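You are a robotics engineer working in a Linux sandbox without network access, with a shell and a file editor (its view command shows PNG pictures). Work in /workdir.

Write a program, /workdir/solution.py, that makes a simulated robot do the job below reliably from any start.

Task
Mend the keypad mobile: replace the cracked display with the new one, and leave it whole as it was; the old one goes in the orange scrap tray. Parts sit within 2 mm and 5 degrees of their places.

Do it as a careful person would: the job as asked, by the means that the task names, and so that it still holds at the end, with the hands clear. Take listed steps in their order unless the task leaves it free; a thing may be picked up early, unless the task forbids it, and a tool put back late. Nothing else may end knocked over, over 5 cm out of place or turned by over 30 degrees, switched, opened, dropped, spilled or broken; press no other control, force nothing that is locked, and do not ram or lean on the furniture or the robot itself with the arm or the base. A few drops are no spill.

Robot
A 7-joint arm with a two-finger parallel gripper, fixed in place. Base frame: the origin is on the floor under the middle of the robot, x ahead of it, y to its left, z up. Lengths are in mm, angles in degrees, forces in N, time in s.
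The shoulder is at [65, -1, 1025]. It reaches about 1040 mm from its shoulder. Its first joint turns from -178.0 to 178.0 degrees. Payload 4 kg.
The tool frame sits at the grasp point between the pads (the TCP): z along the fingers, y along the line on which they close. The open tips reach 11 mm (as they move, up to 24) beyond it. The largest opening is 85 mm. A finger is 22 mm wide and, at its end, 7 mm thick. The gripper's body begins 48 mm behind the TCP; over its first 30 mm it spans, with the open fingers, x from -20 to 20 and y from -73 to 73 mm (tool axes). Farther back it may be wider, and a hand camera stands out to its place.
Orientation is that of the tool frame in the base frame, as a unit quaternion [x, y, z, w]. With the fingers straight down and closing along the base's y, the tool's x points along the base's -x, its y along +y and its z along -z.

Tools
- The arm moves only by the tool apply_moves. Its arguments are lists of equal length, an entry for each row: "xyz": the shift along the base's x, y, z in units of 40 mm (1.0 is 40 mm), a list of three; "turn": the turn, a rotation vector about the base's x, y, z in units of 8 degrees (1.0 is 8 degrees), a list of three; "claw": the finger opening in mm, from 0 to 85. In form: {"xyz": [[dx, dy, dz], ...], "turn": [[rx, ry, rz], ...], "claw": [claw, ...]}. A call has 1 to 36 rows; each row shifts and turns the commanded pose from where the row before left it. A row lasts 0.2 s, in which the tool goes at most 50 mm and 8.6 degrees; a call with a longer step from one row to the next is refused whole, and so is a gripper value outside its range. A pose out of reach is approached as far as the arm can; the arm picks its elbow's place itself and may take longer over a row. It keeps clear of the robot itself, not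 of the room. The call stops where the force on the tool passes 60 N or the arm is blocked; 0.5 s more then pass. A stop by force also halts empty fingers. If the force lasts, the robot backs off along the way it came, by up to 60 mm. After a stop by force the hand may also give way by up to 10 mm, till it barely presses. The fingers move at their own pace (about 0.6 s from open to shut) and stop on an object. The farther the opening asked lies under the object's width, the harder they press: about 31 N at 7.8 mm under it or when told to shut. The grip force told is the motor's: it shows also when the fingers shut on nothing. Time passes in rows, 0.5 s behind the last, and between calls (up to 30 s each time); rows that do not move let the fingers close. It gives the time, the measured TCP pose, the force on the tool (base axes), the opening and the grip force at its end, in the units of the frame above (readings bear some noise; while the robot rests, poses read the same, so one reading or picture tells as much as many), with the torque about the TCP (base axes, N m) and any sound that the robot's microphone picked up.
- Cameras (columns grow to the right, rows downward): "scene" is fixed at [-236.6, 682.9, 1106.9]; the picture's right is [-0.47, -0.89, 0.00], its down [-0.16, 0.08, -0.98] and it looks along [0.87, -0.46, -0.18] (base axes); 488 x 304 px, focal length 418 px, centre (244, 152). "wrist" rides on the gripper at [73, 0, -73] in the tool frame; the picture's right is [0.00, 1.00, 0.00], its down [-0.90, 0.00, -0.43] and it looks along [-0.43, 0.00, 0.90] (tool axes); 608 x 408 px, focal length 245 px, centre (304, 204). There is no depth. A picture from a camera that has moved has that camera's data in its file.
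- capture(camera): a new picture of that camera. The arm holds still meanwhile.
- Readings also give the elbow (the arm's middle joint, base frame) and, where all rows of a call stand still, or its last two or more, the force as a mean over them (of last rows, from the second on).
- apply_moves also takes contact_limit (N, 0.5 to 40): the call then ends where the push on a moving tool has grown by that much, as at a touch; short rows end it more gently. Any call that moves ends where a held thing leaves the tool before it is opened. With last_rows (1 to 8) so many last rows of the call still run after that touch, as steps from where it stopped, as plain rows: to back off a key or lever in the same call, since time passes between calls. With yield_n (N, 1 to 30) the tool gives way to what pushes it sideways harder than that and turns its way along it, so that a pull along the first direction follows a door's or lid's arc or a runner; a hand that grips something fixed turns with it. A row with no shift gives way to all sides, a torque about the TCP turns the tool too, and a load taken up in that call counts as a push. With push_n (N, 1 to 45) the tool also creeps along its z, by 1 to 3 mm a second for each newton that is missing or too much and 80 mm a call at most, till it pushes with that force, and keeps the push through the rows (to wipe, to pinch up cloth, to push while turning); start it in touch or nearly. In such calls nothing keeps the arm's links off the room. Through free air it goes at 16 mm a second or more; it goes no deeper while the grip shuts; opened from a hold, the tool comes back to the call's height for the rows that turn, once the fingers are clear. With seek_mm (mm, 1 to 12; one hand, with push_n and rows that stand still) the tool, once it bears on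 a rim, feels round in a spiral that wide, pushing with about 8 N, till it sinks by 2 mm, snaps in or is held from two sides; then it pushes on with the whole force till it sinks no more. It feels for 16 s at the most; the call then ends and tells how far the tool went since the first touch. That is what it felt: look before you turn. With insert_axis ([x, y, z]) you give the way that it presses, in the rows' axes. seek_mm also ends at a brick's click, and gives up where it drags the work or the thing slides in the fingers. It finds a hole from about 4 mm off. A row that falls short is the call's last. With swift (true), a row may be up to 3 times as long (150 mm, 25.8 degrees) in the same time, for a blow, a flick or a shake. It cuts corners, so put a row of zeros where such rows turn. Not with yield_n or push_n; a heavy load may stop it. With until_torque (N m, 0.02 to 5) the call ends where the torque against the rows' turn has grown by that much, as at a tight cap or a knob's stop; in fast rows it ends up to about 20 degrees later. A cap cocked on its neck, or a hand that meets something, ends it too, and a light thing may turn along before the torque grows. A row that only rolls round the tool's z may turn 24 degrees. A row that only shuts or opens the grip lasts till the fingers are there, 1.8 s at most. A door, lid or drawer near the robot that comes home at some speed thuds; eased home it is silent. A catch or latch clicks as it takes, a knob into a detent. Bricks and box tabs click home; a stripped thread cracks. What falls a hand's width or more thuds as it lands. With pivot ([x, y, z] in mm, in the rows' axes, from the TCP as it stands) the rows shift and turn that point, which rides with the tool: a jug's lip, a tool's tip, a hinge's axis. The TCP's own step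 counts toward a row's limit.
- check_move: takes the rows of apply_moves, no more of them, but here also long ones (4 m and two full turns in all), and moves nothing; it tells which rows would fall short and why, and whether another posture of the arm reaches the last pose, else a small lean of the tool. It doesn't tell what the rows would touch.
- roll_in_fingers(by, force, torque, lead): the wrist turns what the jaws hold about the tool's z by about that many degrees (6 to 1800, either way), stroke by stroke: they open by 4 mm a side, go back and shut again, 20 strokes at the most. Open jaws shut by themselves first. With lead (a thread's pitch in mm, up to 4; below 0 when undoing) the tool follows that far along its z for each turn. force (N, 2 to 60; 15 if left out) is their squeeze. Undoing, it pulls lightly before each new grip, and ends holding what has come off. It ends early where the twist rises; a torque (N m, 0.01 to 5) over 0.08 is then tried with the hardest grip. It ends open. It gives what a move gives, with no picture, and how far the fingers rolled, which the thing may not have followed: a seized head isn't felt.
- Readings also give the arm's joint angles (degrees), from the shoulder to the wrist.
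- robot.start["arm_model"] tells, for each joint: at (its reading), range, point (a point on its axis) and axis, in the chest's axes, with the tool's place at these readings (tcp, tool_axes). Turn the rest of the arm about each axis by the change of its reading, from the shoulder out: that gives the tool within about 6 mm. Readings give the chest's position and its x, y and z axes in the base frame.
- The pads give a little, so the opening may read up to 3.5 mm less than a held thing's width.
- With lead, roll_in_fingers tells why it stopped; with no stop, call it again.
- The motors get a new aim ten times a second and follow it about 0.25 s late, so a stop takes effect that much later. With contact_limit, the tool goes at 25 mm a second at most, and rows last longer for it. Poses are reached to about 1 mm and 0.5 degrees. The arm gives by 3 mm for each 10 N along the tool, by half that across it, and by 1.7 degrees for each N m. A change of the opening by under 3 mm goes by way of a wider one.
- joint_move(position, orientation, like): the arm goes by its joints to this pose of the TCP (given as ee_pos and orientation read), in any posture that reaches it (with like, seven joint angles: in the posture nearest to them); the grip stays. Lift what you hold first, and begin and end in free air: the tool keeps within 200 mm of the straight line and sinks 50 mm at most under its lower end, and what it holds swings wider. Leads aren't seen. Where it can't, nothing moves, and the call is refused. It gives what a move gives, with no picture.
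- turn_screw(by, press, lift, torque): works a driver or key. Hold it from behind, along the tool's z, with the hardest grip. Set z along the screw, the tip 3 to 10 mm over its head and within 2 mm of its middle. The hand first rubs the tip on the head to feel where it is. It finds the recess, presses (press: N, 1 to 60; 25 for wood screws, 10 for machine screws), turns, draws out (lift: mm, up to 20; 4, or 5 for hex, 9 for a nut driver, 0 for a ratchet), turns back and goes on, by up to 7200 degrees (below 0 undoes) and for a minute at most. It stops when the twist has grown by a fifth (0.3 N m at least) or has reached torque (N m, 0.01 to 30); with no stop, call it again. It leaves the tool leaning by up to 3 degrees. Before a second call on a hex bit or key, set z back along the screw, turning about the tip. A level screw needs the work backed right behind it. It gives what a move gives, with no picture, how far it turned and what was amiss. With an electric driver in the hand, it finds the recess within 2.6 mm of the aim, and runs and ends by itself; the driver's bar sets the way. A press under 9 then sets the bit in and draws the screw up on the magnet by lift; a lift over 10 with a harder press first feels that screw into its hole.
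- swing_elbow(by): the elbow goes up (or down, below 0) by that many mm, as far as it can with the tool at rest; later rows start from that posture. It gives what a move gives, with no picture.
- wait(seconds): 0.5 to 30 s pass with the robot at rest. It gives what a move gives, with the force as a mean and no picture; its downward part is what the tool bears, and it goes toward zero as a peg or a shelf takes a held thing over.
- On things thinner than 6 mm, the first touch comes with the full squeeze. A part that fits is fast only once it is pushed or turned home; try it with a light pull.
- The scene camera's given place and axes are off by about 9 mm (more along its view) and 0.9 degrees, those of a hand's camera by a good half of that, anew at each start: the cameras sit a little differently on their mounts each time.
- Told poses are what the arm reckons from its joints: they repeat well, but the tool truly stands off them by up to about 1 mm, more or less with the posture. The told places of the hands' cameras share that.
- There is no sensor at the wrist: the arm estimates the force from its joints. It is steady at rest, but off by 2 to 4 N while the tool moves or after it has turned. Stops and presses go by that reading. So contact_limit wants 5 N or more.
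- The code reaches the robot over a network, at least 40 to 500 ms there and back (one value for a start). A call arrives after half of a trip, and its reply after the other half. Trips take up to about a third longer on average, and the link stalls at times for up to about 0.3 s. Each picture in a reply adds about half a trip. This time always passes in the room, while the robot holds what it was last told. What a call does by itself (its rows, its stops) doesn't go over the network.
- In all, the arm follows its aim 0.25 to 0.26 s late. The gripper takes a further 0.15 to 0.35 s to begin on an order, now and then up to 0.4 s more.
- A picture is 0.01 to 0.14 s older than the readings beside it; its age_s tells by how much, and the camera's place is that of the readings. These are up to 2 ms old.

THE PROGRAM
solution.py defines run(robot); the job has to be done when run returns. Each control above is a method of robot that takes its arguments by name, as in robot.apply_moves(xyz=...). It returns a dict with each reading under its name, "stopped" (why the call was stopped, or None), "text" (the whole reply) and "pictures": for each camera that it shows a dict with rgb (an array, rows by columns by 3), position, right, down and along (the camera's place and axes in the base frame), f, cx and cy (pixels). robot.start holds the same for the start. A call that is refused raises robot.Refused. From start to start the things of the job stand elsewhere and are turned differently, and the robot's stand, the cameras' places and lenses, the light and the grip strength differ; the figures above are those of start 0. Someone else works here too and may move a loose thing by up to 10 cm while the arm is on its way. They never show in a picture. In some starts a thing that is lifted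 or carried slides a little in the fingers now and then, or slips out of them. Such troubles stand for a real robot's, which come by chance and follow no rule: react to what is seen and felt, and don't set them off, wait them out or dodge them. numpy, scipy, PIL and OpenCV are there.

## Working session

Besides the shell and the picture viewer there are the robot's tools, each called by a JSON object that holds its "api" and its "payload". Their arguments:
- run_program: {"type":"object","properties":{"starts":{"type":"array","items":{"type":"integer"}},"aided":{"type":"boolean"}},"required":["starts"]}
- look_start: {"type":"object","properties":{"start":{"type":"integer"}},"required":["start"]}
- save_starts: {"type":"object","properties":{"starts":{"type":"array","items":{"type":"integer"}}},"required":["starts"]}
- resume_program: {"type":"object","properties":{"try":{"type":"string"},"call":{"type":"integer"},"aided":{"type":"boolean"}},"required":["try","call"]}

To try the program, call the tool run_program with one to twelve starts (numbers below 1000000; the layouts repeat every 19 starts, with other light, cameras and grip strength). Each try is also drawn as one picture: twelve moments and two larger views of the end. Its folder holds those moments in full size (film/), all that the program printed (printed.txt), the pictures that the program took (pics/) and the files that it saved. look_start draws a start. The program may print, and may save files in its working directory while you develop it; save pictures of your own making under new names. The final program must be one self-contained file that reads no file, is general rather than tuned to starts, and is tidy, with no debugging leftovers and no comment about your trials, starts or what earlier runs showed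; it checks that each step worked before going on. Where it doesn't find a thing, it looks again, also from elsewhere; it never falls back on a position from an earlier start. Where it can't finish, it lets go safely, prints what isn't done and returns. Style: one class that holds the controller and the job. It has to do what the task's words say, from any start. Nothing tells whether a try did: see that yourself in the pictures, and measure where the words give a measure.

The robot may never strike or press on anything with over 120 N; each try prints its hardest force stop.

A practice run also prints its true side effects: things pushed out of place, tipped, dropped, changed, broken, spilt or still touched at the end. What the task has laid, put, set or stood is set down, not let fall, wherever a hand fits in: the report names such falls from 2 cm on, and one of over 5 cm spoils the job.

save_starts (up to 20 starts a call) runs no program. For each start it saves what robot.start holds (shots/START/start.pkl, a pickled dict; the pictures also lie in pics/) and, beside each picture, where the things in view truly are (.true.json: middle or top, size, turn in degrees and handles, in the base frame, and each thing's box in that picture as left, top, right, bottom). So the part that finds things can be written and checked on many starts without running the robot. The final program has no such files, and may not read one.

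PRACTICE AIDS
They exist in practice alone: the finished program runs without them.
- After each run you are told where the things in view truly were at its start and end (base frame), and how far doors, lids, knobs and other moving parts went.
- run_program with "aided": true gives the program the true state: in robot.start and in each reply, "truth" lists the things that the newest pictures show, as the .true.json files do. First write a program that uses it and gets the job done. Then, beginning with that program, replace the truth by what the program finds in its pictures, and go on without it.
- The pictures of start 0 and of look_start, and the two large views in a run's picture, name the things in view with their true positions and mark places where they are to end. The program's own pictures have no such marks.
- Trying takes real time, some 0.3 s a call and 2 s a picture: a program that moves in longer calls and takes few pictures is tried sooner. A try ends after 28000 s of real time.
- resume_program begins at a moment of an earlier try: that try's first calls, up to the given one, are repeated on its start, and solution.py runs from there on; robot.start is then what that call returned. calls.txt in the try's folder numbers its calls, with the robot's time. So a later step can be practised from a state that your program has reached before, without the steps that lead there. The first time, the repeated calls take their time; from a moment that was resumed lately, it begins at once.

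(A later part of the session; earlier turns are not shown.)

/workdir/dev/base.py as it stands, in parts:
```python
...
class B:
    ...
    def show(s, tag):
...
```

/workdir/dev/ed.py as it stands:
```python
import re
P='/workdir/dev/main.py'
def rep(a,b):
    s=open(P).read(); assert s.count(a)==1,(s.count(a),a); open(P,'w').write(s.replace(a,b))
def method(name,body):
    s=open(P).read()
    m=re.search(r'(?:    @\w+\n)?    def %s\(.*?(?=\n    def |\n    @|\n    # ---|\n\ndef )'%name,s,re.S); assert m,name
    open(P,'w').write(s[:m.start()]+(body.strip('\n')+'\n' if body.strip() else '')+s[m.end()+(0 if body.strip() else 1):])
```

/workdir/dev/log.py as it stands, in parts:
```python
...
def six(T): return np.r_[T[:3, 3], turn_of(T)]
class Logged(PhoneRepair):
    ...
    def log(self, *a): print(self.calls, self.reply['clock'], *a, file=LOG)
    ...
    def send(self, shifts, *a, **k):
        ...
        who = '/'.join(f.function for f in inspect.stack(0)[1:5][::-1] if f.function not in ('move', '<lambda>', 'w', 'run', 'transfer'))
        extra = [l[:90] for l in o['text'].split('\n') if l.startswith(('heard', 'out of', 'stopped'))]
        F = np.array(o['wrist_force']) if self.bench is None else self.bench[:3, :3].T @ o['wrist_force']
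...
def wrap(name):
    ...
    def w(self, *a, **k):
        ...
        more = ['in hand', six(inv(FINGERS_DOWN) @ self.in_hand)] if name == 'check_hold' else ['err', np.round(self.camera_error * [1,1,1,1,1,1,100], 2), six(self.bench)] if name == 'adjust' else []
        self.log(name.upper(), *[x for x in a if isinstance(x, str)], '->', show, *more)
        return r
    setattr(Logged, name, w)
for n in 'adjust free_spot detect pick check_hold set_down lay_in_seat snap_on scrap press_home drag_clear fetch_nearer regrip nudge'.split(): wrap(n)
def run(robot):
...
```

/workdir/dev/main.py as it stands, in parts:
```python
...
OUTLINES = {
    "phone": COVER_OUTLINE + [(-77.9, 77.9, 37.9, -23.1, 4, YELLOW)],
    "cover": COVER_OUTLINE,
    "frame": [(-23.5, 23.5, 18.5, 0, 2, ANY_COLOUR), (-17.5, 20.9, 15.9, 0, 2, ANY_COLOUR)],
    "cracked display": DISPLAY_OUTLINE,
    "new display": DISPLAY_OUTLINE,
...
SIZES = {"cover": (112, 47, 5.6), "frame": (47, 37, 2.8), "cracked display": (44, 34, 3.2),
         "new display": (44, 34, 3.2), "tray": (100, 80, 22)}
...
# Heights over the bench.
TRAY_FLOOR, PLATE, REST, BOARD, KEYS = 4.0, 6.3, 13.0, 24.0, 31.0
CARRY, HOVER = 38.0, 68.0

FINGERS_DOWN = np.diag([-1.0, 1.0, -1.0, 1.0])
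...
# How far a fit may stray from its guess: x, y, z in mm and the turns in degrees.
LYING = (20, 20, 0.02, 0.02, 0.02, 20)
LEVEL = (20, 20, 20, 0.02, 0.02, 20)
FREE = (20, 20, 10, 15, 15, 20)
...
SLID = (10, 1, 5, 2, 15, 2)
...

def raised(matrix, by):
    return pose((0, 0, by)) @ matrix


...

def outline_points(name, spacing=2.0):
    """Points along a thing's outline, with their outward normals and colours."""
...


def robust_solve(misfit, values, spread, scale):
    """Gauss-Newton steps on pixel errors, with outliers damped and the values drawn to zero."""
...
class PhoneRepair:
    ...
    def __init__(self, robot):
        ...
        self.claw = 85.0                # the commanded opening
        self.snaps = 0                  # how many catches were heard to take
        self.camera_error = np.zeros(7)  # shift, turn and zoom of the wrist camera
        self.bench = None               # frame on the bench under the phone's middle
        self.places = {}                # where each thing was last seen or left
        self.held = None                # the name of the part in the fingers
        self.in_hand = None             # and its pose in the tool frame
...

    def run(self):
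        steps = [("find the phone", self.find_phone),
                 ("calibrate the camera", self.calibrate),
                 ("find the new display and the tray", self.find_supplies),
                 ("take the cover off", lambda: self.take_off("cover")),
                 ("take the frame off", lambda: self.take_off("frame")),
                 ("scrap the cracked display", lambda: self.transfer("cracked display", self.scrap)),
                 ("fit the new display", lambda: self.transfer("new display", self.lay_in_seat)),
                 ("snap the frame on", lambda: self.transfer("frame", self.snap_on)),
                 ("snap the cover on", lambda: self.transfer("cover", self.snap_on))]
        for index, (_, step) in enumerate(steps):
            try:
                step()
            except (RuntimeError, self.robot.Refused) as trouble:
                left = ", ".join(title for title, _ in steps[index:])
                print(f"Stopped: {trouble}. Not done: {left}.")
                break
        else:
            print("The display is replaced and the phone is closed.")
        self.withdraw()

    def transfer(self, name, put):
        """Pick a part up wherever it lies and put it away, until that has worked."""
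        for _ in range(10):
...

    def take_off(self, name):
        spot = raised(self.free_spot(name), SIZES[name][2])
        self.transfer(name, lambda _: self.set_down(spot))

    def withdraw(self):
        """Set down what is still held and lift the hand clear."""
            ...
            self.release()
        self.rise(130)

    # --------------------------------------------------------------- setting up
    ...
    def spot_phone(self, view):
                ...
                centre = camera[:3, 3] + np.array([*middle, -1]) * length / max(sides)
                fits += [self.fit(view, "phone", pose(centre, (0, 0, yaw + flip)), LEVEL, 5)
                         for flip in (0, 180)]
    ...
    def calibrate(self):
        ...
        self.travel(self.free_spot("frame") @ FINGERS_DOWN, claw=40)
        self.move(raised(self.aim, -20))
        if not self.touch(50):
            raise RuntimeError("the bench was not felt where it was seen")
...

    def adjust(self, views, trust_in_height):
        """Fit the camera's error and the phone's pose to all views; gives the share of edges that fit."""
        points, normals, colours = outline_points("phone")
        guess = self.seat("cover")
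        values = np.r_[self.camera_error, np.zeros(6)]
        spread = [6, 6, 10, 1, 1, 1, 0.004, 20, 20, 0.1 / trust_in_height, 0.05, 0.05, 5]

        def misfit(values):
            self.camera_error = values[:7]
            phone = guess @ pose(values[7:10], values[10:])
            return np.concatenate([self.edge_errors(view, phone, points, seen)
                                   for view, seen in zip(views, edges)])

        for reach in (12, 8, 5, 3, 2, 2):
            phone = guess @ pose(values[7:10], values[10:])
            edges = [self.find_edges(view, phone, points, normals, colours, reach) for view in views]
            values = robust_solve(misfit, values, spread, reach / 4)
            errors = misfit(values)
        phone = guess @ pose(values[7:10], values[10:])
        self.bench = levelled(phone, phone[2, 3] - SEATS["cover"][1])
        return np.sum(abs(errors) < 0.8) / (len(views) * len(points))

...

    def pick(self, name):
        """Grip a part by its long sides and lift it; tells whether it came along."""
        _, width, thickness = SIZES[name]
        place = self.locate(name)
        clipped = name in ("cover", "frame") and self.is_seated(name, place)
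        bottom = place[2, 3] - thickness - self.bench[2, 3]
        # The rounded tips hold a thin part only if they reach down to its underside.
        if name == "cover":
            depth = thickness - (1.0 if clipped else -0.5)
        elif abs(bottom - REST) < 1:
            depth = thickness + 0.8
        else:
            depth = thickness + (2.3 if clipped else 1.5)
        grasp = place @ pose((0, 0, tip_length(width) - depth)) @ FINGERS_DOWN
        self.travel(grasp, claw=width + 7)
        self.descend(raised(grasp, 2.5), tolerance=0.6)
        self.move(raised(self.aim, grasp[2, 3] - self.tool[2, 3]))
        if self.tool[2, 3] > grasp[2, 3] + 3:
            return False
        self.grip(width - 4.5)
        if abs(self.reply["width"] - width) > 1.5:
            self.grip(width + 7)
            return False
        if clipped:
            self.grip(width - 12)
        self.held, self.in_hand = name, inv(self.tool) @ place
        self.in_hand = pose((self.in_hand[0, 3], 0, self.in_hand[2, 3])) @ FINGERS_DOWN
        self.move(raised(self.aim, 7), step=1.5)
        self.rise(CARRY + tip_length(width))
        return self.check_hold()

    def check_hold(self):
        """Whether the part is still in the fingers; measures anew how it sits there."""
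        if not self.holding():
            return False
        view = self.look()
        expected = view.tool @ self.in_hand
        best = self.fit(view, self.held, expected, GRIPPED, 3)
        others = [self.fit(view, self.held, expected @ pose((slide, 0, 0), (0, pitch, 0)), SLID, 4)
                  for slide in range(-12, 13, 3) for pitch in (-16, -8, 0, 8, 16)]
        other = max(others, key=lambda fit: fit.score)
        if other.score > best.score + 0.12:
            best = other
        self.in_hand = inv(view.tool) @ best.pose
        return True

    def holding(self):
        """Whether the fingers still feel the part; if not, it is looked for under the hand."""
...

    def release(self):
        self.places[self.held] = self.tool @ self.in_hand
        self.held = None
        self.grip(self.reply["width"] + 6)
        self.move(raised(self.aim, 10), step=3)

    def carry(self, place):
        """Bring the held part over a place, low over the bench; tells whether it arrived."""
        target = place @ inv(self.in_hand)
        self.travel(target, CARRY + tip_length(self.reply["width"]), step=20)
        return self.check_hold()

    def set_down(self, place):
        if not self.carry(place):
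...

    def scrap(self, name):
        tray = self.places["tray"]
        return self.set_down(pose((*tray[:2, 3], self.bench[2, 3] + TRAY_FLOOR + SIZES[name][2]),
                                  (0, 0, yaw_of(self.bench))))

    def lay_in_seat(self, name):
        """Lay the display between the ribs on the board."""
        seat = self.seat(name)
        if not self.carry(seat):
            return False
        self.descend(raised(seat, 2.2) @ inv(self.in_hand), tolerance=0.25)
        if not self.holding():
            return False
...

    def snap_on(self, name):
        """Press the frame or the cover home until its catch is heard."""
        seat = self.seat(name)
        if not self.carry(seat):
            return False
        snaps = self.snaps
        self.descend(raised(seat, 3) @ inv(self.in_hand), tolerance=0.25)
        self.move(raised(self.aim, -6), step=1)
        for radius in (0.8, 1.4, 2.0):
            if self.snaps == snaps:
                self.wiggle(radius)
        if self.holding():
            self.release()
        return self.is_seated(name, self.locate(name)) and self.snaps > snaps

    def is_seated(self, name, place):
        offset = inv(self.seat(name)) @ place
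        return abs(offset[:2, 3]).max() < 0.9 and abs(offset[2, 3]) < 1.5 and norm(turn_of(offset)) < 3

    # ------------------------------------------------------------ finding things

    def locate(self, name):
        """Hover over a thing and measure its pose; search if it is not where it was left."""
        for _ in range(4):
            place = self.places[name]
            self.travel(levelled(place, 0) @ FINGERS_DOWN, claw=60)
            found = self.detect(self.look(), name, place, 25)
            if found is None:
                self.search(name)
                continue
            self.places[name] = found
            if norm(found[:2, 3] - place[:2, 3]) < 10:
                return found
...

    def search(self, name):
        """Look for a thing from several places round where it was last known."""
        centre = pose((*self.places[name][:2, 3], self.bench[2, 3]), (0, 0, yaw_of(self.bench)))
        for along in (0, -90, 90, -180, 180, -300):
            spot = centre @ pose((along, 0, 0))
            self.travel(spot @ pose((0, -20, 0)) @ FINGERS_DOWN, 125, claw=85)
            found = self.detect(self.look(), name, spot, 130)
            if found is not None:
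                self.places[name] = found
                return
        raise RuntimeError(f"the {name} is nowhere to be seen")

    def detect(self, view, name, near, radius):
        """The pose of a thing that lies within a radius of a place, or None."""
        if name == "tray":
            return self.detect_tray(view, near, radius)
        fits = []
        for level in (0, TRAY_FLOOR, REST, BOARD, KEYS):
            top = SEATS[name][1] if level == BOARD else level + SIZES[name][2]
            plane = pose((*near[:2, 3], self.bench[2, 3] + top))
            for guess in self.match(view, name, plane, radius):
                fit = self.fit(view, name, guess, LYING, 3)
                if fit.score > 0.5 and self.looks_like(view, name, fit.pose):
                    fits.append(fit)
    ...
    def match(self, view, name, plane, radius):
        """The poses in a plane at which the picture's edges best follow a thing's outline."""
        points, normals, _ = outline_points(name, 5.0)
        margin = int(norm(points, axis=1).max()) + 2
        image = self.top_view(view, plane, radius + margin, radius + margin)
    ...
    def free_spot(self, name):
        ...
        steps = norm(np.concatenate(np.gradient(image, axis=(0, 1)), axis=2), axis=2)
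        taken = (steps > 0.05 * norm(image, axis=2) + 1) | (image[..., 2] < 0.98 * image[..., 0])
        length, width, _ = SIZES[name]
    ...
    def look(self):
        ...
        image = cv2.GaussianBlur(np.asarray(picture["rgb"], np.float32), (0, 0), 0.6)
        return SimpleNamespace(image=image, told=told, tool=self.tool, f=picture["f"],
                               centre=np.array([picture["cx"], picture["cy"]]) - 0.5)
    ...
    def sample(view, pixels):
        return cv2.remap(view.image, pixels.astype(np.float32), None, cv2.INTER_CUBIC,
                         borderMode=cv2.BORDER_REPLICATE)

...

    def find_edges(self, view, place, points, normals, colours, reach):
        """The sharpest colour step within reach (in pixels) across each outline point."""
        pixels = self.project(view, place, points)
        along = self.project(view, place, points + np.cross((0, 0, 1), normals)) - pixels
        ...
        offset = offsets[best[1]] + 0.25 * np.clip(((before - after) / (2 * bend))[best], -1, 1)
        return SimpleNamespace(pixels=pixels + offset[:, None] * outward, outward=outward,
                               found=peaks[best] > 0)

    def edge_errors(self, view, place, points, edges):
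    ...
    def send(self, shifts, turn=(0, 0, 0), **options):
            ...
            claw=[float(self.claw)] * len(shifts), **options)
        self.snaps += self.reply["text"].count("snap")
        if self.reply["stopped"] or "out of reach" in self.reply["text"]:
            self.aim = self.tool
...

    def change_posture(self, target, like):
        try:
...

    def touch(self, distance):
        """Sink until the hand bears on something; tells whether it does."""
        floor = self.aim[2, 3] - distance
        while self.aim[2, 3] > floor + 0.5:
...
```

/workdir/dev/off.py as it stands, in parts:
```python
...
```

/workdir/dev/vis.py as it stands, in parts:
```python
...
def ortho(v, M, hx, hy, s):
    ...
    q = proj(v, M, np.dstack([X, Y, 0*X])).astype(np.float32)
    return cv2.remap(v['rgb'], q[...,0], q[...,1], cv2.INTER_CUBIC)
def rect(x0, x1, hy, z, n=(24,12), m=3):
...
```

View /workdir/v/a.png

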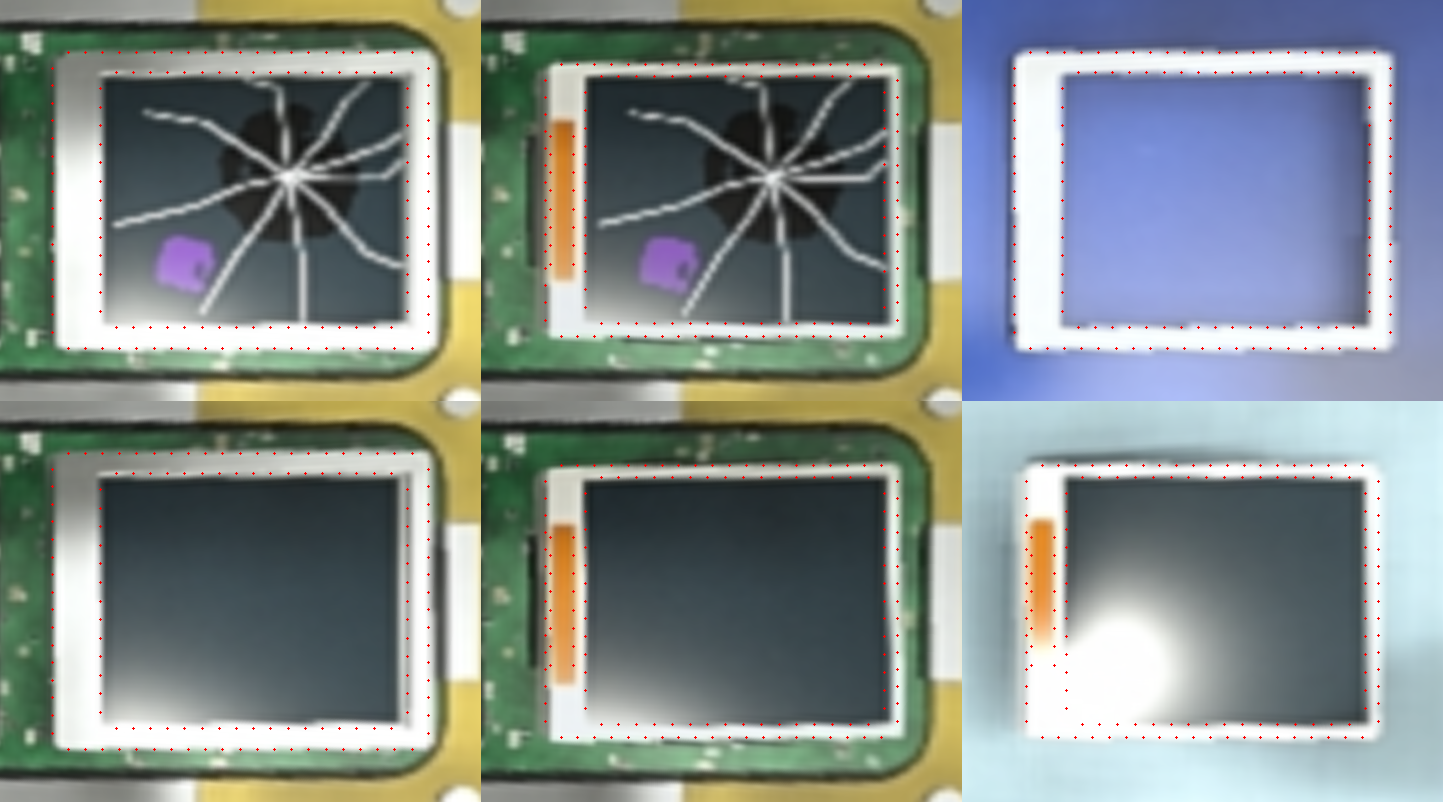

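```bash
cd /workdir && ls shots/0 shots/0/pics; python3 - <<'E'
import json,glob,numpy as np
u=np.array([1,-1])/2**.5; v=np.array([1,1])/2**.5
for s in range(19):
    T={}
    for f in glob.glob(f'shots/{s}/pics/*.true.json'):
        d=json.load(open(f)); d=d if isinstance(d,list) else d.get('things',d)
        for t in d: T[t['name']]=t
    if 'keypad phone' not in T: print(s,list(T)); continue
    p=np.array(T['keypad phone']['centre'][:2])
    o=[]
    for n,t in T.items():
        if n in('keypad phone','black keypad','red front cover','cracked display','steel screen frame','new display'): continue
        c=np.array(t.get('centre',t.get('top'))[:2])-p
        o.append(f"{n.split()[-1]}({c@u:.0f},{c@v:.0f})"+(str(t.get('size')) if s==0 else ''))
    print(s,p,' '.join(sorted(o)))
E
```

```text
shots/0:
pics
start.pkl

shots/0/pics:
000_scene.json
000_scene.png
000_scene.true.json
000_wrist.json
000_wrist.png
000_wrist.true.json
0 [506. 392.] 
1 [435. 392.] rest(163,-16) scrap(299,-5) tray(299,-5)
2 [541. 499.] scrap(301,-5)
3 [400. 499.] rest(163,-6) scrap(300,-6) tray(300,-6)
4 [364. 392.] leaflet(-1,159) scrap(300,-4)
5 [435. 392.] rest(182,10) scrap(299,-5) tray(299,-5)
6 [435. 322.] rest(153,-47) scrap(300,-6) tray(300,-6)
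7 [470. 499.] rest(158,-35) scrap(301,-5) tray(301,-5)
8 [400. 499.] leaflet(1,150) rest(161,-41) scrap(300,-6) tray(300,-6)
9 [364. 392.] leaflet(-1,159) scrap(300,-4)
10 [435. 534.] leaflet(-0,158) rest(158,-19) scrap(300,-6) tray(300,-6)
11 [400. 499.] leaflet(13,153) scrap(300,-6)
12 [400. 357.] leaflet(-4,154) scrap(300,-6)
13 [435. 463.] leaflet(-0,158) rest(164,-6) scrap(300,-6)
14 [400. 428.] scrap(300,-6)
15 [470. 428.] rest(144,-40) scrap(301,-5) tray(301,-5)
16 [329. 499.] rest(144,-27) scrap(300,-6) tray(300,-6) trigger(426,242)
17 [541. 428.] scrap(301,-5)
18 [435. 534.] 
```

```bash
cd /workdir && python3 - <<'E'
import pickle,glob,numpy as np
u=np.array([1,-1])/2**.5; v=np.array([1,1])/2**.5
for r in sorted(glob.glob('runs/011*')+glob.glob('runs/008*')):
    T={}
    for f in sorted(glob.glob(r+'/*.pkl'))[::-1]:
        d=pickle.load(open(f,'rb'))
        for t in (d.get('truth') or []) if isinstance(d,dict) else []: T[t['name']]=t
    if 'keypad phone' not in T: continue
    p=np.array(T['keypad phone']['centre'][:2])
    o=[]
    for n,t in T.items():
        if n in('keypad phone','black keypad','red front cover','cracked display','steel screen frame','new display') or 'centre' not in t: continue
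        c=np.array(t['centre'][:2])-p
        o.append(f"{n}({c@u:.0f},{c@v:.0f})"+str(t.get('size')))
    print(r,p,' '.join(sorted(o)))
E
```

```text
runs/008_start17 [541. 428.] display rest(186,-50)[84.0, 70.0, 13.0] glass cleaner(460,255)[111.0, 58.0, 270.0] keypad phone leaflet(-0,158)[420.0, 193.0, 265.0] orange scrap tray(301,-5)[100.0, 80.0, 22.0] scrap phone(-449,204)[72.0, 150.0, 8.0] scrap screen(-449,204)[72.0, 150.0, 3.0] screen warmer(30,365)[220.0, 190.0, 78.0] warmer cord(241,309)None warmer plug(290,215)[36.0, 40.0, 43.0]
runs/008_start2 [541. 499.] display rest(184,-11)[84.0, 70.0, 13.0] glass cleaner trigger(426,242)None glass cleaner(460,255)[111.0, 58.0, 270.0] keypad phone leaflet(-33,153)[420.0, 193.0, 265.0] orange scrap tray(301,-5)[100.0, 80.0, 22.0] screen warmer(30,364)[220.0, 190.0, 78.0]
runs/008_start4 [364. 392.] display rest(158,-13)[84.0, 70.0, 13.0] glass cleaner(460,255)[111.0, 58.0, 270.0] keypad phone leaflet(-1,159)[420.0, 193.0, 265.0] orange scrap tray(300,-4)[100.0, 80.0, 22.0] scrap phone(-449,206)[72.0, 150.0, 8.0] scrap screen(-449,206)[72.0, 150.0, 3.0] screen warmer(30,365)[220.0, 190.0, 78.0] warmer cord(240,310)None warmer plug(290,215)[36.0, 40.0, 43.0]
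runs/008_start9 [364. 392.] display rest(158,-38)[84.0, 70.0, 13.0] glass cleaner(460,255)[111.0, 58.0, 270.0] keypad phone leaflet(-1,159)[420.0, 193.0, 265.0] orange scrap tray(300,-4)[100.0, 80.0, 22.0] scrap phone(-449,206)[72.0, 150.0, 8.0] scrap screen(-449,206)[72.0, 150.0, 3.0] screen warmer(30,365)[220.0, 190.0, 78.0] warmer cord(240,310)None warmer plug(290,215)[36.0, 40.0, 43.0]
runs/011_start1 [435. 392.] display rest(163,-16)[84.0, 70.0, 13.0] glass cleaner trigger(425,243)None glass cleaner(460,255)[111.0, 58.0, 270.0] keypad phone leaflet(-1,159)[420.0, 193.0, 265.0] orange scrap tray(299,-5)[100.0, 80.0, 22.0] screen warmer(30,365)[220.0, 190.0, 78.0]
runs/011_start18 [435. 534.] display rest(177,-28)[84.0, 70.0, 13.0] glass cleaner trigger(426,242)None glass cleaner(460,255)[111.0, 58.0, 270.0] keypad phone leaflet(-13,155)[420.0, 193.0, 265.0] orange scrap tray(300,-6)[100.0, 80.0, 22.0] screen warmer(30,365)[220.0, 190.0, 78.0] warmer plug(290,215)[36.0, 40.0, 43.0]
runs/011_start2 [541. 499.] display rest(184,-11)[84.0, 70.0, 13.0] glass cleaner trigger(426,242)None glass cleaner(460,255)[111.0, 58.0, 270.0] keypad phone leaflet(-33,153)[420.0, 193.0, 265.0] orange scrap tray(301,-5)[100.0, 80.0, 22.0] screen warmer(30,364)[220.0, 190.0, 78.0] warmer cord(241,309)None warmer plug(291,214)[36.0, 40.0, 43.0]
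runs/011_start9 [364. 392.] display rest(158,-38)[84.0, 70.0, 13.0] glass cleaner(460,255)[111.0, 58.0, 270.0] keypad phone leaflet(-1,159)[420.0, 193.0, 265.0] orange scrap tray(300,-4)[100.0, 80.0, 22.0] scrap phone(-445,205)[72.0, 150.0, 8.0] scrap screen(-449,206)[72.0, 150.0, 3.0] screen warmer(30,365)[220.0, 190.0, 78.0] warmer cord(240,310)None warmer plug(290,215)[36.0, 40.0, 43.0]
```

```bash
cd /workdir/dev && cp main.py main_v1.py && cat > /tmp/e.py <<'E'
import sys; sys.path.insert(0,'/workdir/dev')
from ed import *
rep('''TRAY_FLOOR, PLATE, REST, BOARD, KEYS = 4.0, 6.3, 13.0, 24.0, 31.0
CARRY, HOVER = 38.0, 68.0
''','''TRAY_FLOOR, REST, HOVER, SURVEY = 4.0, 13.0, 63.0, 125.0
''')
rep('''LYING = (20, 20, 0.02, 0.02, 0.02, 20)
''','')
s=open(P).read()
a=s.index('def outline_points'); b=s.index('def robust_solve')
s=s[:a]+'''def outline_of(name, spacing=2.0):
    """Points along a thing's outline, each with its outward normal, colour and rectangle."""
    rows = []
    for ring, (x0, x1, half, z, corner, colour) in enumerate(OUTLINES[name]):
        along = np.linspace(x0 + corner, x1 - corner, max(0, int((x1 - x0 - 2 * corner) / spacing)))
        across = np.linspace(corner - half, half - corner, int(2 * (half - corner) / spacing))
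        for side, end in ((-1, x0), (1, x1)):
            rows += [(x, side * half, z, 0, side, 0, *colour, ring) for x in along]
            rows += [(end, y, z, side, 0, 0, *colour, ring) for y in across]
    points, normals, colours, rings = np.hsplit(np.array(rows, float), (3, 6, 9))
    return SimpleNamespace(points=points, normals=normals, colours=colours, rings=rings[:, 0])


'''+s[b:]
open(P,'w').write(s)
rep('''        self.snaps = 0                  # how many catches were heard to take
''','''        self.snapped = False            # whether a catch was heard to take since the last pick
''')
rep('''        self.held = None                # the name''','''        self.spots = {}                 # where each part may be put aside
        self.held = None                # the name''')
method('run','''
    def run(self):
        steps = [
            ("find the phone", self.find_phone),
            ("calibrate the camera", self.calibrate),
            ("find the new display and the tray", self.find_supplies),
            ("take the cover off", self.take_off, "cover"),
            ("take the frame off", self.take_off, "frame"),
            ("scrap the cracked display", self.transfer, "cracked display", self.scrap, self.is_scrapped),
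            ("fit the new display", self.transfer, "new display", self.lay_in_seat, self.is_seated),
            ("snap the frame on", self.transfer, "frame", self.snap_on, self.make_fast),
            ("snap the cover on", self.transfer, "cover", self.snap_on, self.make_fast)]
        for index, (_, step, *arguments) in enumerate(steps):
            try:
                step(*arguments)
            except (RuntimeError, self.robot.Refused) as trouble:
                left = ", ".join(title for title, *_ in steps[index:])
                print(f"Stopped: {trouble}. Not done: {left}.")
                break
        else:
            print("The display is replaced and the phone is closed.")
        self.withdraw()
''')
method('transfer','''
    def transfer(self, name, put, done):
        """Pick a part up wherever it lies and put it away, until it is seen in its place."""
        for _ in range(12):
            self.locate(name)
            if done(name):
                return
            if self.pick(name):
                put(name)
        raise RuntimeError(f"the {name} could not be brought to its place")
''')
method('take_off','''
    def take_off(self, name):
        self.spots[name] = self.free_spot(name)
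        self.transfer(name, self.put_aside, self.is_aside)
''')
rep('''        self.rise(130)
''','''        self.rise(SURVEY)
''')
rep('''self.fit(view, "phone", pose''','''self.fit([view], "phone", pose''')
rep('''        self.move(raised(self.aim, -20))
        if not self.touch(50)''','''        self.move(raised(self.aim, -15))
        if not self.touch(50)''')
method('adjust','''
    def adjust(self, views, trust_in_height):
        """Fit the camera's error and the phone's pose to all views; gives the share of edges that fit."""
        outline = outline_of("phone")
        guess = self.seat("cover")
        values = np.r_[self.camera_error, np.zeros(6)]
        spread = [6, 6, 10, 1, 1, 1, 0.004, 20, 20, 0.1 / trust_in_height, 0.05, 0.05, 5]

        def misfit(values):
            self.camera_error = values[:7]
            return self.edge_errors(edges, guess @ pose(values[7:10], values[10:]))

        for reach in (12, 8, 5, 3, 2, 2):
            phone = guess @ pose(values[7:10], values[10:])
            edges = [self.find_edges(view, phone, outline, reach) for view in views]
            values = robust_solve(misfit, values, spread, reach / 4)
            errors = misfit(values)
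        phone = guess @ pose(values[7:10], values[10:])
        self.bench = levelled(phone, phone[2, 3] - SEATS["cover"][1])
        return np.sum(abs(errors) < 0.8) / (len(views) * len(outline.points))
''')
method('pick','''
    def pick(self, name):
        """Grip a part by its long sides and lift it; tells whether it came along."""
        _, width, thickness = SIZES[name]
        place = self.places[name]
        clipped = name in ("cover", "frame") and self.is_seated(name)
        # The rounded tips hold a thin part only if they reach down to its underside.
        if name == "cover":
            depth = thickness - (1.0 if clipped else -0.5)
        elif abs(self.underside(name) - REST) < 1.5:
            depth = thickness + 0.8
        else:
            depth = thickness + (2.3 if clipped else 1.5)
        grasp = place @ pose((0, 0, tip_length(width) - depth)) @ FINGERS_DOWN
        self.travel(grasp, claw=width + 7)
        self.descend(raised(grasp, 2.5), tolerance=0.6)
        self.move(raised(self.aim, max(-4, grasp[2, 3] - self.tool[2, 3])))
        if self.tool[2, 3] > grasp[2, 3] + 3:
            return False
        self.grip(width - 4.5)
        if abs(self.reply["width"] - width) > 1.5:
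            self.grip(width + 7)
            return False
        if clipped:
            self.grip(width - 12)
        along, _, down = (inv(self.tool) @ place)[:3, 3]
        self.held, self.in_hand, self.snapped = name, pose((along, 0, down)) @ FINGERS_DOWN, False
        self.move(raised(self.aim, 7), step=1.5)
        self.rise(HOVER)
        return self.check_hold()
''')
method('check_hold','''
    def check_hold(self):
        """Whether the part is still in the fingers; measures anew how it sits there."""
        if not self.held:
            return False
        views = [self.look()]
        expected = self.tool @ self.in_hand
        best = self.fit(views, self.held, expected, GRIPPED, 3)
        others = [self.fit(views, self.held, expected @ pose((slide, 0, 0), (0, pitch, 0)), SLID, 4)
                  for slide in range(-12, 13, 3) for pitch in (-16, -8, 0, 8, 16)]
        other = max(others, key=lambda fit: fit.score)
        if other.score > best.score + 0.12:
            best = other
        self.in_hand = inv(self.tool) @ best.pose
        return True
''')
method('holding','''
    def let_go(self):
        """Note that the part has left the fingers, and where."""
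        self.places[self.held] = self.tool @ self.in_hand
        self.held = None
''')
method('release','''
    def release(self):
        if self.held:
            self.let_go()
            self.grip(self.reply["width"] + 5)
        self.move(raised(self.tool, 8), step=3)
''')
method('carry','''
    def carry(self, place):
        """Bring the held part over a place, low over the bench; tells whether it arrived."""
        if self.held:
            self.travel(place @ inv(self.in_hand))
        return self.check_hold()
''')
method('set_down','''
    def set_down(self, name, ground):
        place = raised(ground, SIZES[name][2])
        if self.carry(place):
            self.descend(raised(place, 3) @ inv(self.in_hand), tolerance=3)
            self.touch(10)
            self.release()

    def put_aside(self, name):
        self.set_down(name, self.spots[name])
''')
method('scrap','''
    def scrap(self, name):
        self.locate("tray")
        self.set_down(name, raised(self.places["tray"], TRAY_FLOOR - SIZES["tray"][2]))
''')
method('lay_in_seat','''
    def lay_in_seat(self, name):
        """Lay the display between the ribs on the board."""
        if self.carry(self.seat(name)):
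            self.descend(raised(self.seat(name), 2.2) @ inv(self.in_hand), tolerance=0.25)
            self.release()
''')
method('snap_on','''
    def snap_on(self, name):
        """Set the frame or the cover on its seat and press until its catch is heard."""
        if self.carry(self.seat(name)):
            self.descend(raised(self.seat(name), 3) @ inv(self.in_hand), tolerance=0.3)
            self.move(raised(self.aim, -7), step=1)
            for radius in (0.8, 1.4, 2.0):
                if self.held and not self.snapped:
                    self.move(raised(self.aim, -1.2))
                    self.wiggle(radius)
            self.release()

    def make_fast(self, name):
        """Press a part that lies loose on its seat home; tells whether it then sits flush."""
        if not self.snapped and self.is_seated(name, slack=2.5):
            # The tips come down on the side bars, clear of the glass and the keys.
            along, opening = (10, 33) if name == "cover" else (0, 29)
            tips = self.seat(name) @ pose((along, 0, tip_length(opening))) @ FINGERS_DOWN
            self.travel(tips, claw=opening)
            self.descend(raised(tips, 4), tolerance=0.6)
            self.move(raised(self.aim, -11), step=1)
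            self.locate(name)
        return self.is_seated(name, slack=0.8 if self.snapped else 0)

    def is_aside(self, name):
        return self.underside(name) < 1.5 and distance(self.places[name], self.spots[name]) < 25

    def is_scrapped(self, name):
        return 2 < self.underside(name) < 7 and distance(self.places[name], self.places["tray"]) < 40
''')
method('is_seated','''
    def is_seated(self, name, slack=0.0):
        offset = inv(self.seat(name)) @ self.places[name]
        return (abs(offset[:2, 3]).max() < 0.85 + slack / 2 and abs(offset[2, 3]) < 0.85 + slack
                and norm(turn_of(offset)) < 2 + slack)

    def underside(self, name):
        """How high over the bench a part lies."""
        return self.places[name][2, 3] - SIZES[name][2] - self.bench[2, 3]
''')
rep('''def raised(matrix, by):''','''def distance(first, second):
    return norm(first[:2, 3] - second[:2, 3])


def raised(matrix, by):''')
method('locate','''
    def locate(self, name):
        """Hover over a thing and measure its pose; search if it is not where it was left."""
        for _ in range(5):
            expected = self.places[name]
            if not self.inspect(name, expected, HOVER, 30):
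                self.search(name)
            elif distance(self.places[name], expected) < 10:
                return
        raise RuntimeError(f"the {name} cannot be made out")
''')
method('search','''
    def search(self, name):
        """Look for a thing from several places round where it was last known."""
        along = (inv(self.bench) @ self.places[name])[0, 3]
        for shift in (0, -80, 80, -160, 160, -280):
            if self.inspect(name, self.bench @ pose((along + shift, -20, 0)), SURVEY, 125):
                return
        raise RuntimeError(f"the {name} is nowhere to be seen")

    def inspect(self, name, near, height, radius):
        """Look at a place from two sides; tells whether the thing lies within a radius of it."""
        views = []
        for shift in ((35, -20, 0), (0, 0, 0)):
            lookout = pose(self.bench[:3, :3] @ shift) @ levelled(near, 0) @ FINGERS_DOWN
            self.travel(lookout, *((HOVER, None) if self.held else (height, 70)))
            views.append(self.look())
        found = self.detect_tray(views[1], near) if name == "tray" else self.detect(views, name, near, radius)
        if found is not None:
            self.places[name] = found
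        return found is not None
''')
method('detect','''
    def detect(self, views, name, near, radius):
        """The pose of a part: the expected one, refined, or else the best that the views show."""
        def fits(guesses, least):
            fitted = [self.fit(views, name, guess, FREE, 4) for guess in guesses]
            return [fit for fit in fitted if fit.score > least and self.looks_like(views, name, fit.pose)]

        good = fits([near, raised(near, -2)], 0.62)
        if not good:
            for height in (3, 8, 16, 22, 28, 34):
                plane = pose((*near[:2, 3], self.bench[2, 3] + height))
                good += fits(self.match(views[0], name, plane, radius), 0.5)
        return max(good, key=lambda fit: fit.score).pose if good else None
''')
method('detect_tray','''
    def detect_tray(self, view, near):
        """The rim's pose that takes in the most orange and no bench; fingers may hide some of it."""
        length, width, height = SIZES["tray"]
        best, tray = 0.35, None
        for yaw in range(-120, 60, 4):
            rim = pose((*near[:2, 3], self.bench[2, 3] + height), (0, 0, yaw_of(self.bench) + yaw))
            red, green, blue = self.top_view(view, rim, 190, 190).transpose(2, 0, 1)
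            orange = np.float32((red > 1.4 * green) & (red > 1.7 * blue + 8)
                                & (green - blue > 0.15 * (red - blue)))
            inside = cv2.blur(2 * orange - np.float32(blue > 1.2 * red + 10), (length, width))
            around = cv2.boxFilter(orange, -1, (length + 40, width + 40), normalize=False)
            score = cv2.blur(inside - around / (length * width), (5, 5))
            _, share, _, (x, y) = cv2.minMaxLoc(score)
            if share > best:
                best, tray = share, rim @ pose((x - 190, y - 190, 0))
        return tray
''')
rep('''        points, normals, _ = outline_points(name, 5.0)
''','''        outline = outline_of(name, 5.0)
        points, normals = outline.points, outline.normals
''')
method('looks_like','''
    def looks_like(self, views, name, place):
        """Tell the frame and the two displays apart, by the orange flex and by the cracks."""
        if name == "cover":
            return True
        strip = np.concatenate([self.top_view(view, place @ pose((-19.9, 0, 0)), 0, 8) for view in views])
        has_flex = np.mean(strip[..., 0] > 1.5 * strip[..., 2]) > 0.3
        if name == "frame":
            return not has_flex
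        glass = self.top_view(views[1], place @ pose((1.7, 0, 0)), 15, 12).mean(2)
        lines = cv2.morphologyEx(glass, cv2.MORPH_TOPHAT, np.ones((5, 5)))
        cracked = np.percentile(lines, 85) > 0.08 * np.median(strip[..., 0])
        return has_flex and cracked == (name == "cracked display")
''')
rep('''    def find_edges(self, view, place, points, normals, colours, reach):
        """The sharpest colour step within reach (in pixels) across each outline point."""
''','''    def find_edges(self, view, place, outline, reach):
        """The sharpest colour step within reach (in pixels) across each outline point."""
        points, normals, colours = outline.points, outline.normals, outline.colours
''')
rep('''        return SimpleNamespace(pixels=pixels + offset[:, None] * outward, outward=outward,
                               found=peaks[best] > 0)
''','''        found = peaks[best] > 0
        return SimpleNamespace(view=view, points=points[found], rings=outline.rings[found],
                               pixels=(pixels + offset[:, None] * outward)[found], outward=outward[found])
''')
method('edge_errors','''
    def edge_errors(self, edges, place):
        """By how many pixels the outline, at a pose, lies outside the edges that were found."""
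        return np.concatenate([((self.project(seen.view, place, seen.points) - seen.pixels)
                                * seen.outward).sum(1) for seen in edges])
''')
method('fit','''
    def fit(self, views, name, guess, spread, reach):
        """Draw a thing's outline onto the pictures' edges; the score is the share that fits."""
        outline = outline_of(name)

        def misfit(values):
            return self.edge_errors(edges, guess @ pose(values[:3], values[3:]))

        values = np.zeros(6)
        for span in (reach, (reach + 2) / 2, 2, 1.5):
            place = guess @ pose(values[:3], values[3:])
            edges = [self.find_edges(view, place, outline, span) for view in views]
            values = robust_solve(misfit, values, spread, span / 3)
        errors, rings = misfit(values), np.concatenate([seen.rings for seen in edges])
        for ring in set(rings):     # Blur and glare make a whole rectangle swell or shrink.
            errors[rings == ring] -= np.clip(np.median(errors[rings == ring]), -0.8, 0.8)
        score = np.exp(-(errors / 0.8) ** 2).sum() / (len(views) * len(outline.points))
        return SimpleNamespace(pose=guess @ pose(values[:3], values[3:]), score=score)
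''')
rep('''told=told, tool=self.tool, f=''','''told=told, f=''')
rep('''        self.snaps += self.reply["text"].count("snap")
''','''        self.snapped |= "snap" in self.reply["text"]
        if self.held and self.reply["width"] < self.claw + 1.5:
            self.let_go()
''')
method('travel','''
    def travel(self, target, height=HOVER, claw=None):
        """Go to a height over a pose, never crossing lower than the hover height."""
        target = self.within_reach(raised(target, self.bench[2, 3] + height - target[2, 3]))
        self.rise(HOVER)
        self.move(target, claw, step=20 if self.held else 40)
''')
rep('''    def touch(self, distance):
        """Sink until the hand bears on something; tells whether it does."""
        floor = self.aim[2, 3] - distance''','''    def touch(self, depth):
        """Sink until the hand bears on something; tells whether it does."""
        floor = self.aim[2, 3] - depth''')
E
python3 /tmp/e.py && python3 - <<'E'
s=open('/workdir/dev/log.py').read()
s=s.replace("'adjust free_spot detect pick check_hold set_down lay_in_seat snap_on scrap press_home drag_clear fetch_nearer regrip nudge'","'adjust free_spot detect detect_tray pick check_hold make_fast is_aside is_scrapped drag_clear fetch_nearer regrip nudge'")
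s=s.replace("        self.log(name.upper(),","        if name in ('detect', 'check_hold'): more += ['score', np.round(sorted(self.scores)[::-1][:1], 2).tolist(), len(self.scores)]\n        self.scores = []\n        self.log(name.upper(),")
s=s.replace("    def change_posture(","    scores = []\n    def fit(self, *a):\n        r = super().fit(*a); self.scores = self.scores + [r.score]; return r\n    def change_posture(")
s=s.replace("extra = [l[:90]","extra = [l[:110]")
open('/workdir/dev/log.py','w').write(s)
E
cat > t3.py <<'E'
from off import *
j=mk()
for r in sorted(glob.glob('../runs/011*')):
    for f in sorted(glob.glob(r+'/p_*search.pkl')+glob.glob(r+'/p_*check_hold.pkl')):
        p=pickle.load(open(f,'rb')); v=view(j,p)
        t=[t for t in p['truth'] if t['name']=='orange scrap tray']
        tool=six(inv(j.bench)@j.tool)[:3]
        if not t or tool[0]<100: continue
        T=pose(t[0]['centre'],(0,0,-45)); t0=time.time()
        d=j.detect_tray(v,j.tool)
        c=np.median(j.top_view(v,raised(T,11)@pose((-35,0,0)),10,30),axis=(0,1))
        print(f[8:],tool,six(inv(j.bench)@T)[:2],None if d is None else six(inv(j.bench)@d)[[0,1,5]],c,c[0]/c[1],round(time.time()-t0,2))
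E
python3 t3.py
```

```text
011_start1/p_030_search.pkl [129.9  -19.74 124.84] [299.92  -3.74] [283.9   -4.74   0.  ] [227.32 124.22  61.74] 1.8299135 0.41
011_start1/p_032_search.pkl [287.07 -75.75 124.64] [299.92  -3.74] [298.07  -5.75   0.  ] [241.43 149.49 101.74] 1.6150352 0.4
011_start1/p_095_check_hold.pkl [299.01  -6.36  60.94] [299.92  -3.74] [ 365.35 -185.63  -76.  ] [129.98  62.91  23.49] 2.0661561 0.41
011_start1/p_115_check_hold.pkl [163.83 -16.55  61.54] [300.63  -4.44] None [37.66 33.67 33.94] 1.118659 0.36
011_start18/p_034_search.pkl [130.18 -20.03 124.7 ] [299.46  -4.94] [284.18  -5.03  -0.  ] [223.97 130.06  62.07] 1.721965 0.36
011_start18/p_036_search.pkl [300.17  -9.18 124.2 ] [299.46  -4.94] [298.17  -4.18  -0.  ] [207.98 122.41  61.37] 1.6990099 0.37
011_start18/p_102_check_hold.pkl [297.69  -4.87  60.8 ] [299.46  -4.94] [298.69  -3.87  -0.  ] [197.75 109.36  45.52] 1.8082825 0.37
011_start18/p_121_check_hold.pkl [176.5  -28.14  61.5 ] [300.16  -5.65] [287.04  -3.28  -8.  ] [190.59 119.91  82.5 ] 1.589498 0.36
011_start2/p_030_search.pkl [130.06 -19.73 123.94] [300.49  -5.1 ] [285.06  -5.73   0.  ] [187.45 101.72  46.98] 1.8428589 0.38
011_start2/p_032_search.pkl [312.   -20.6  124.64] [300.49  -5.1 ] [299.   -4.6   0. ] [187.88 105.3   54.16] 1.78419 0.41
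011_start2/p_101_check_hold.pkl [299.36  -6.66  60.54] [300.49  -5.1 ] [ 360.74 -187.75  -80.  ] [158.05  81.84  33.  ] 1.9310846 0.36
011_start2/p_119_check_hold.pkl [183.32 -12.09  61.74] [299.78  -8.64] [283.05  -5.03  -4.  ] [167.06  96.58  53.48] 1.7297646 0.37
011_start9/p_027_search.pkl [130.18 -21.23 125.16] [300.26  -5.34] [286.18  -5.23  -0.  ] [188.17 114.85  62.19] 1.6384453 0.37
011_start9/p_029_search.pkl [286.07 -34.73 123.96] [300.26  -5.34] [299.07  -5.73  -0.  ] [194.43 127.04  85.17] 1.53051 0.37
```

```bash
cd /workdir && python3 dev/mont.py v/a.png 2 1 - runs/011_start1/p_095_check_hold.pkl runs/011_start2/p_101_check_hold.pkl runs/011_start1/p_115_check_hold.pkl runs/011_start9/p_029_search.pkl
```

```text
(no output)
```

View /workdir/v/a.png

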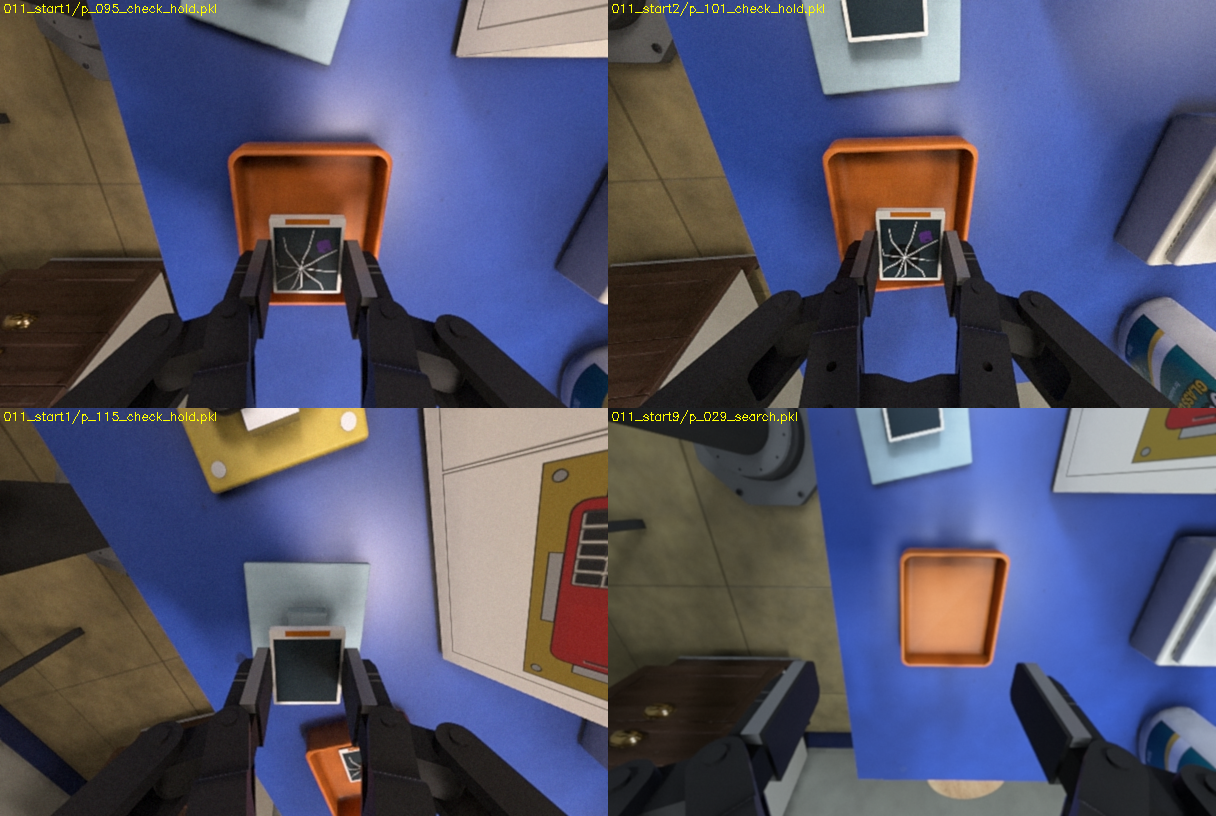

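```bash
cd /workdir/dev && python3 - <<'E'
from ed import *
method('detect_tray','''
    def detect_tray(self, view, near):
        """The rim's pose with the most orange inside and bench round it; fingers may hide some."""
        length, width, height = SIZES["tray"]
        best, tray = 0.06, None
        for yaw in range(-120, 60, 4):
            rim = pose((*near[:2, 3], self.bench[2, 3] + height), (0, 0, yaw_of(self.bench) + yaw))
            red, green, blue = self.top_view(view, rim, 190, 190).transpose(2, 0, 1)
            orange = ((red > 1.35 * green) & (green - blue > 0.15 * (red - blue))
                      ) * np.clip((red - blue - 40) / 50, 0, 1)
            bare = np.float32(blue > 1.1 * red + 10)
            score = cv2.blur(orange - bare, (length, width)) * cv2.blur(bare, (length + 40, width + 40))
            _, share, _, (x, y) = cv2.minMaxLoc(cv2.blur(score, (5, 5)))
            if share > best:
                best, tray = share, rim @ pose((x - 190, y - 190, 0))
        print(best)
        return tray
''')
E
python3 t3.py | cut -c1-110; python3 - <<'E'
import sys; sys.path.insert(0,'/workdir/dev')
from ed import *
rep("        print(best)\n","")
E
cd /workdir; cat dev/main.py dev/log.py > solution.py; python3 -m pyflakes solution.py 2>&1 | head
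```

```text
0.3341912627220154
011_start1/p_030_search.pkl [129.9  -19.74 124.84] [299.92  -3.74] [284.9   -4.74   0.  ] [227.32 124.22  61.7
0.42222508788108826
011_start1/p_032_search.pkl [287.07 -75.75 124.64] [299.92  -3.74] [298.07  -5.75   0.  ] [241.43 149.49 101.7
0.17288263142108917
011_start1/p_095_check_hold.pkl [299.01  -6.36  60.94] [299.92  -3.74] [298.01  -4.36   0.  ] [129.98  62.91  
0.09304747730493546
011_start1/p_115_check_hold.pkl [163.83 -16.55  61.54] [300.63  -4.44] [430.53 -49.3  -52.  ] [37.66 33.67 33.
0.3617366850376129
011_start18/p_034_search.pkl [130.18 -20.03 124.7 ] [299.46  -4.94] [285.18  -5.03  -0.  ] [223.97 130.06  62.
0.46182486414909363
011_start18/p_036_search.pkl [300.17  -9.18 124.2 ] [299.46  -4.94] [299.17  -4.18  -0.  ] [207.98 122.41  61.
0.17495670914649963
011_start18/p_102_check_hold.pkl [297.69  -4.87  60.8 ] [299.46  -4.94] [297.69  -3.87  -0.  ] [197.75 109.36 
0.06613396853208542
011_start18/p_121_check_hold.pkl [176.5  -28.14  61.5 ] [300.16  -5.65] [285.56 -12.11  12.  ] [190.59 119.91 
0.3507775366306305
011_start2/p_030_search.pkl [130.06 -19.73 123.94] [300.49  -5.1 ] [287.06  -4.73   0.  ] [187.45 101.72  46.9
0.4701469838619232
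011_start2/p_032_search.pkl [312.   -20.6  124.64] [300.49  -5.1 ] [299.   -4.6   0. ] [187.88 105.3   54.16] 
0.17715317010879517
011_start2/p_101_check_hold.pkl [299.36  -6.66  60.54] [300.49  -5.1 ] [298.36  -4.66   0.  ] [158.05  81.84  
0.06
011_start2/p_119_check_hold.pkl [183.32 -12.09  61.74] [299.78  -8.64] None [167.06  96.58  53.48] 1.7297646 0
0.3279927670955658
011_start9/p_027_search.pkl [130.18 -21.23 125.16] [300.26  -5.34] [290.18  -5.23  -0.  ] [188.17 114.85  62.1
0.46001166105270386
011_start9/p_029_search.pkl [286.07 -34.73 123.96] [300.26  -5.34] [299.07  -5.73  -0.  ] [194.43 127.04  85.1
python3.13: No module named pyflakes
```

```bash
cd /workdir/dev && python3 - <<'E'
from ed import *
rep('''cv2.INTER_CUBIC,
                         borderMode=cv2.BORDER_REPLICATE)''','''cv2.INTER_CUBIC)''')
rep("(image[..., 2] < 0.98 * image[..., 0])","(image[..., 2] <= 0.98 * image[..., 0])")
rep("best, tray = 0.06, None","best, tray = 0.08, None")
E
python3 t3.py | cut -c1-100 | grep hold; cd /workdir; cat dev/main.py dev/log.py > solution.py
```

```text
011_start1/p_095_check_hold.pkl [299.01  -6.36  60.94] [299.92  -3.74] [298.01  -4.36   0.  ] [129.9
011_start1/p_115_check_hold.pkl [163.83 -16.55  61.54] [300.63  -4.44] None [37.66 33.67 33.94] 1.11
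011_start18/p_102_check_hold.pkl [297.69  -4.87  60.8 ] [299.46  -4.94] [297.69  -3.87  -0.  ] [197.
011_start18/p_121_check_hold.pkl [176.5  -28.14  61.5 ] [300.16  -5.65] None [190.59 119.91  82.5 ] 
011_start2/p_101_check_hold.pkl [299.36  -6.66  60.54] [300.49  -5.1 ] [298.36  -4.66   0.  ] [158.0
011_start2/p_119_check_hold.pkl [183.32 -12.09  61.74] [299.78  -8.64] None [167.06  96.58  53.48] 1
```

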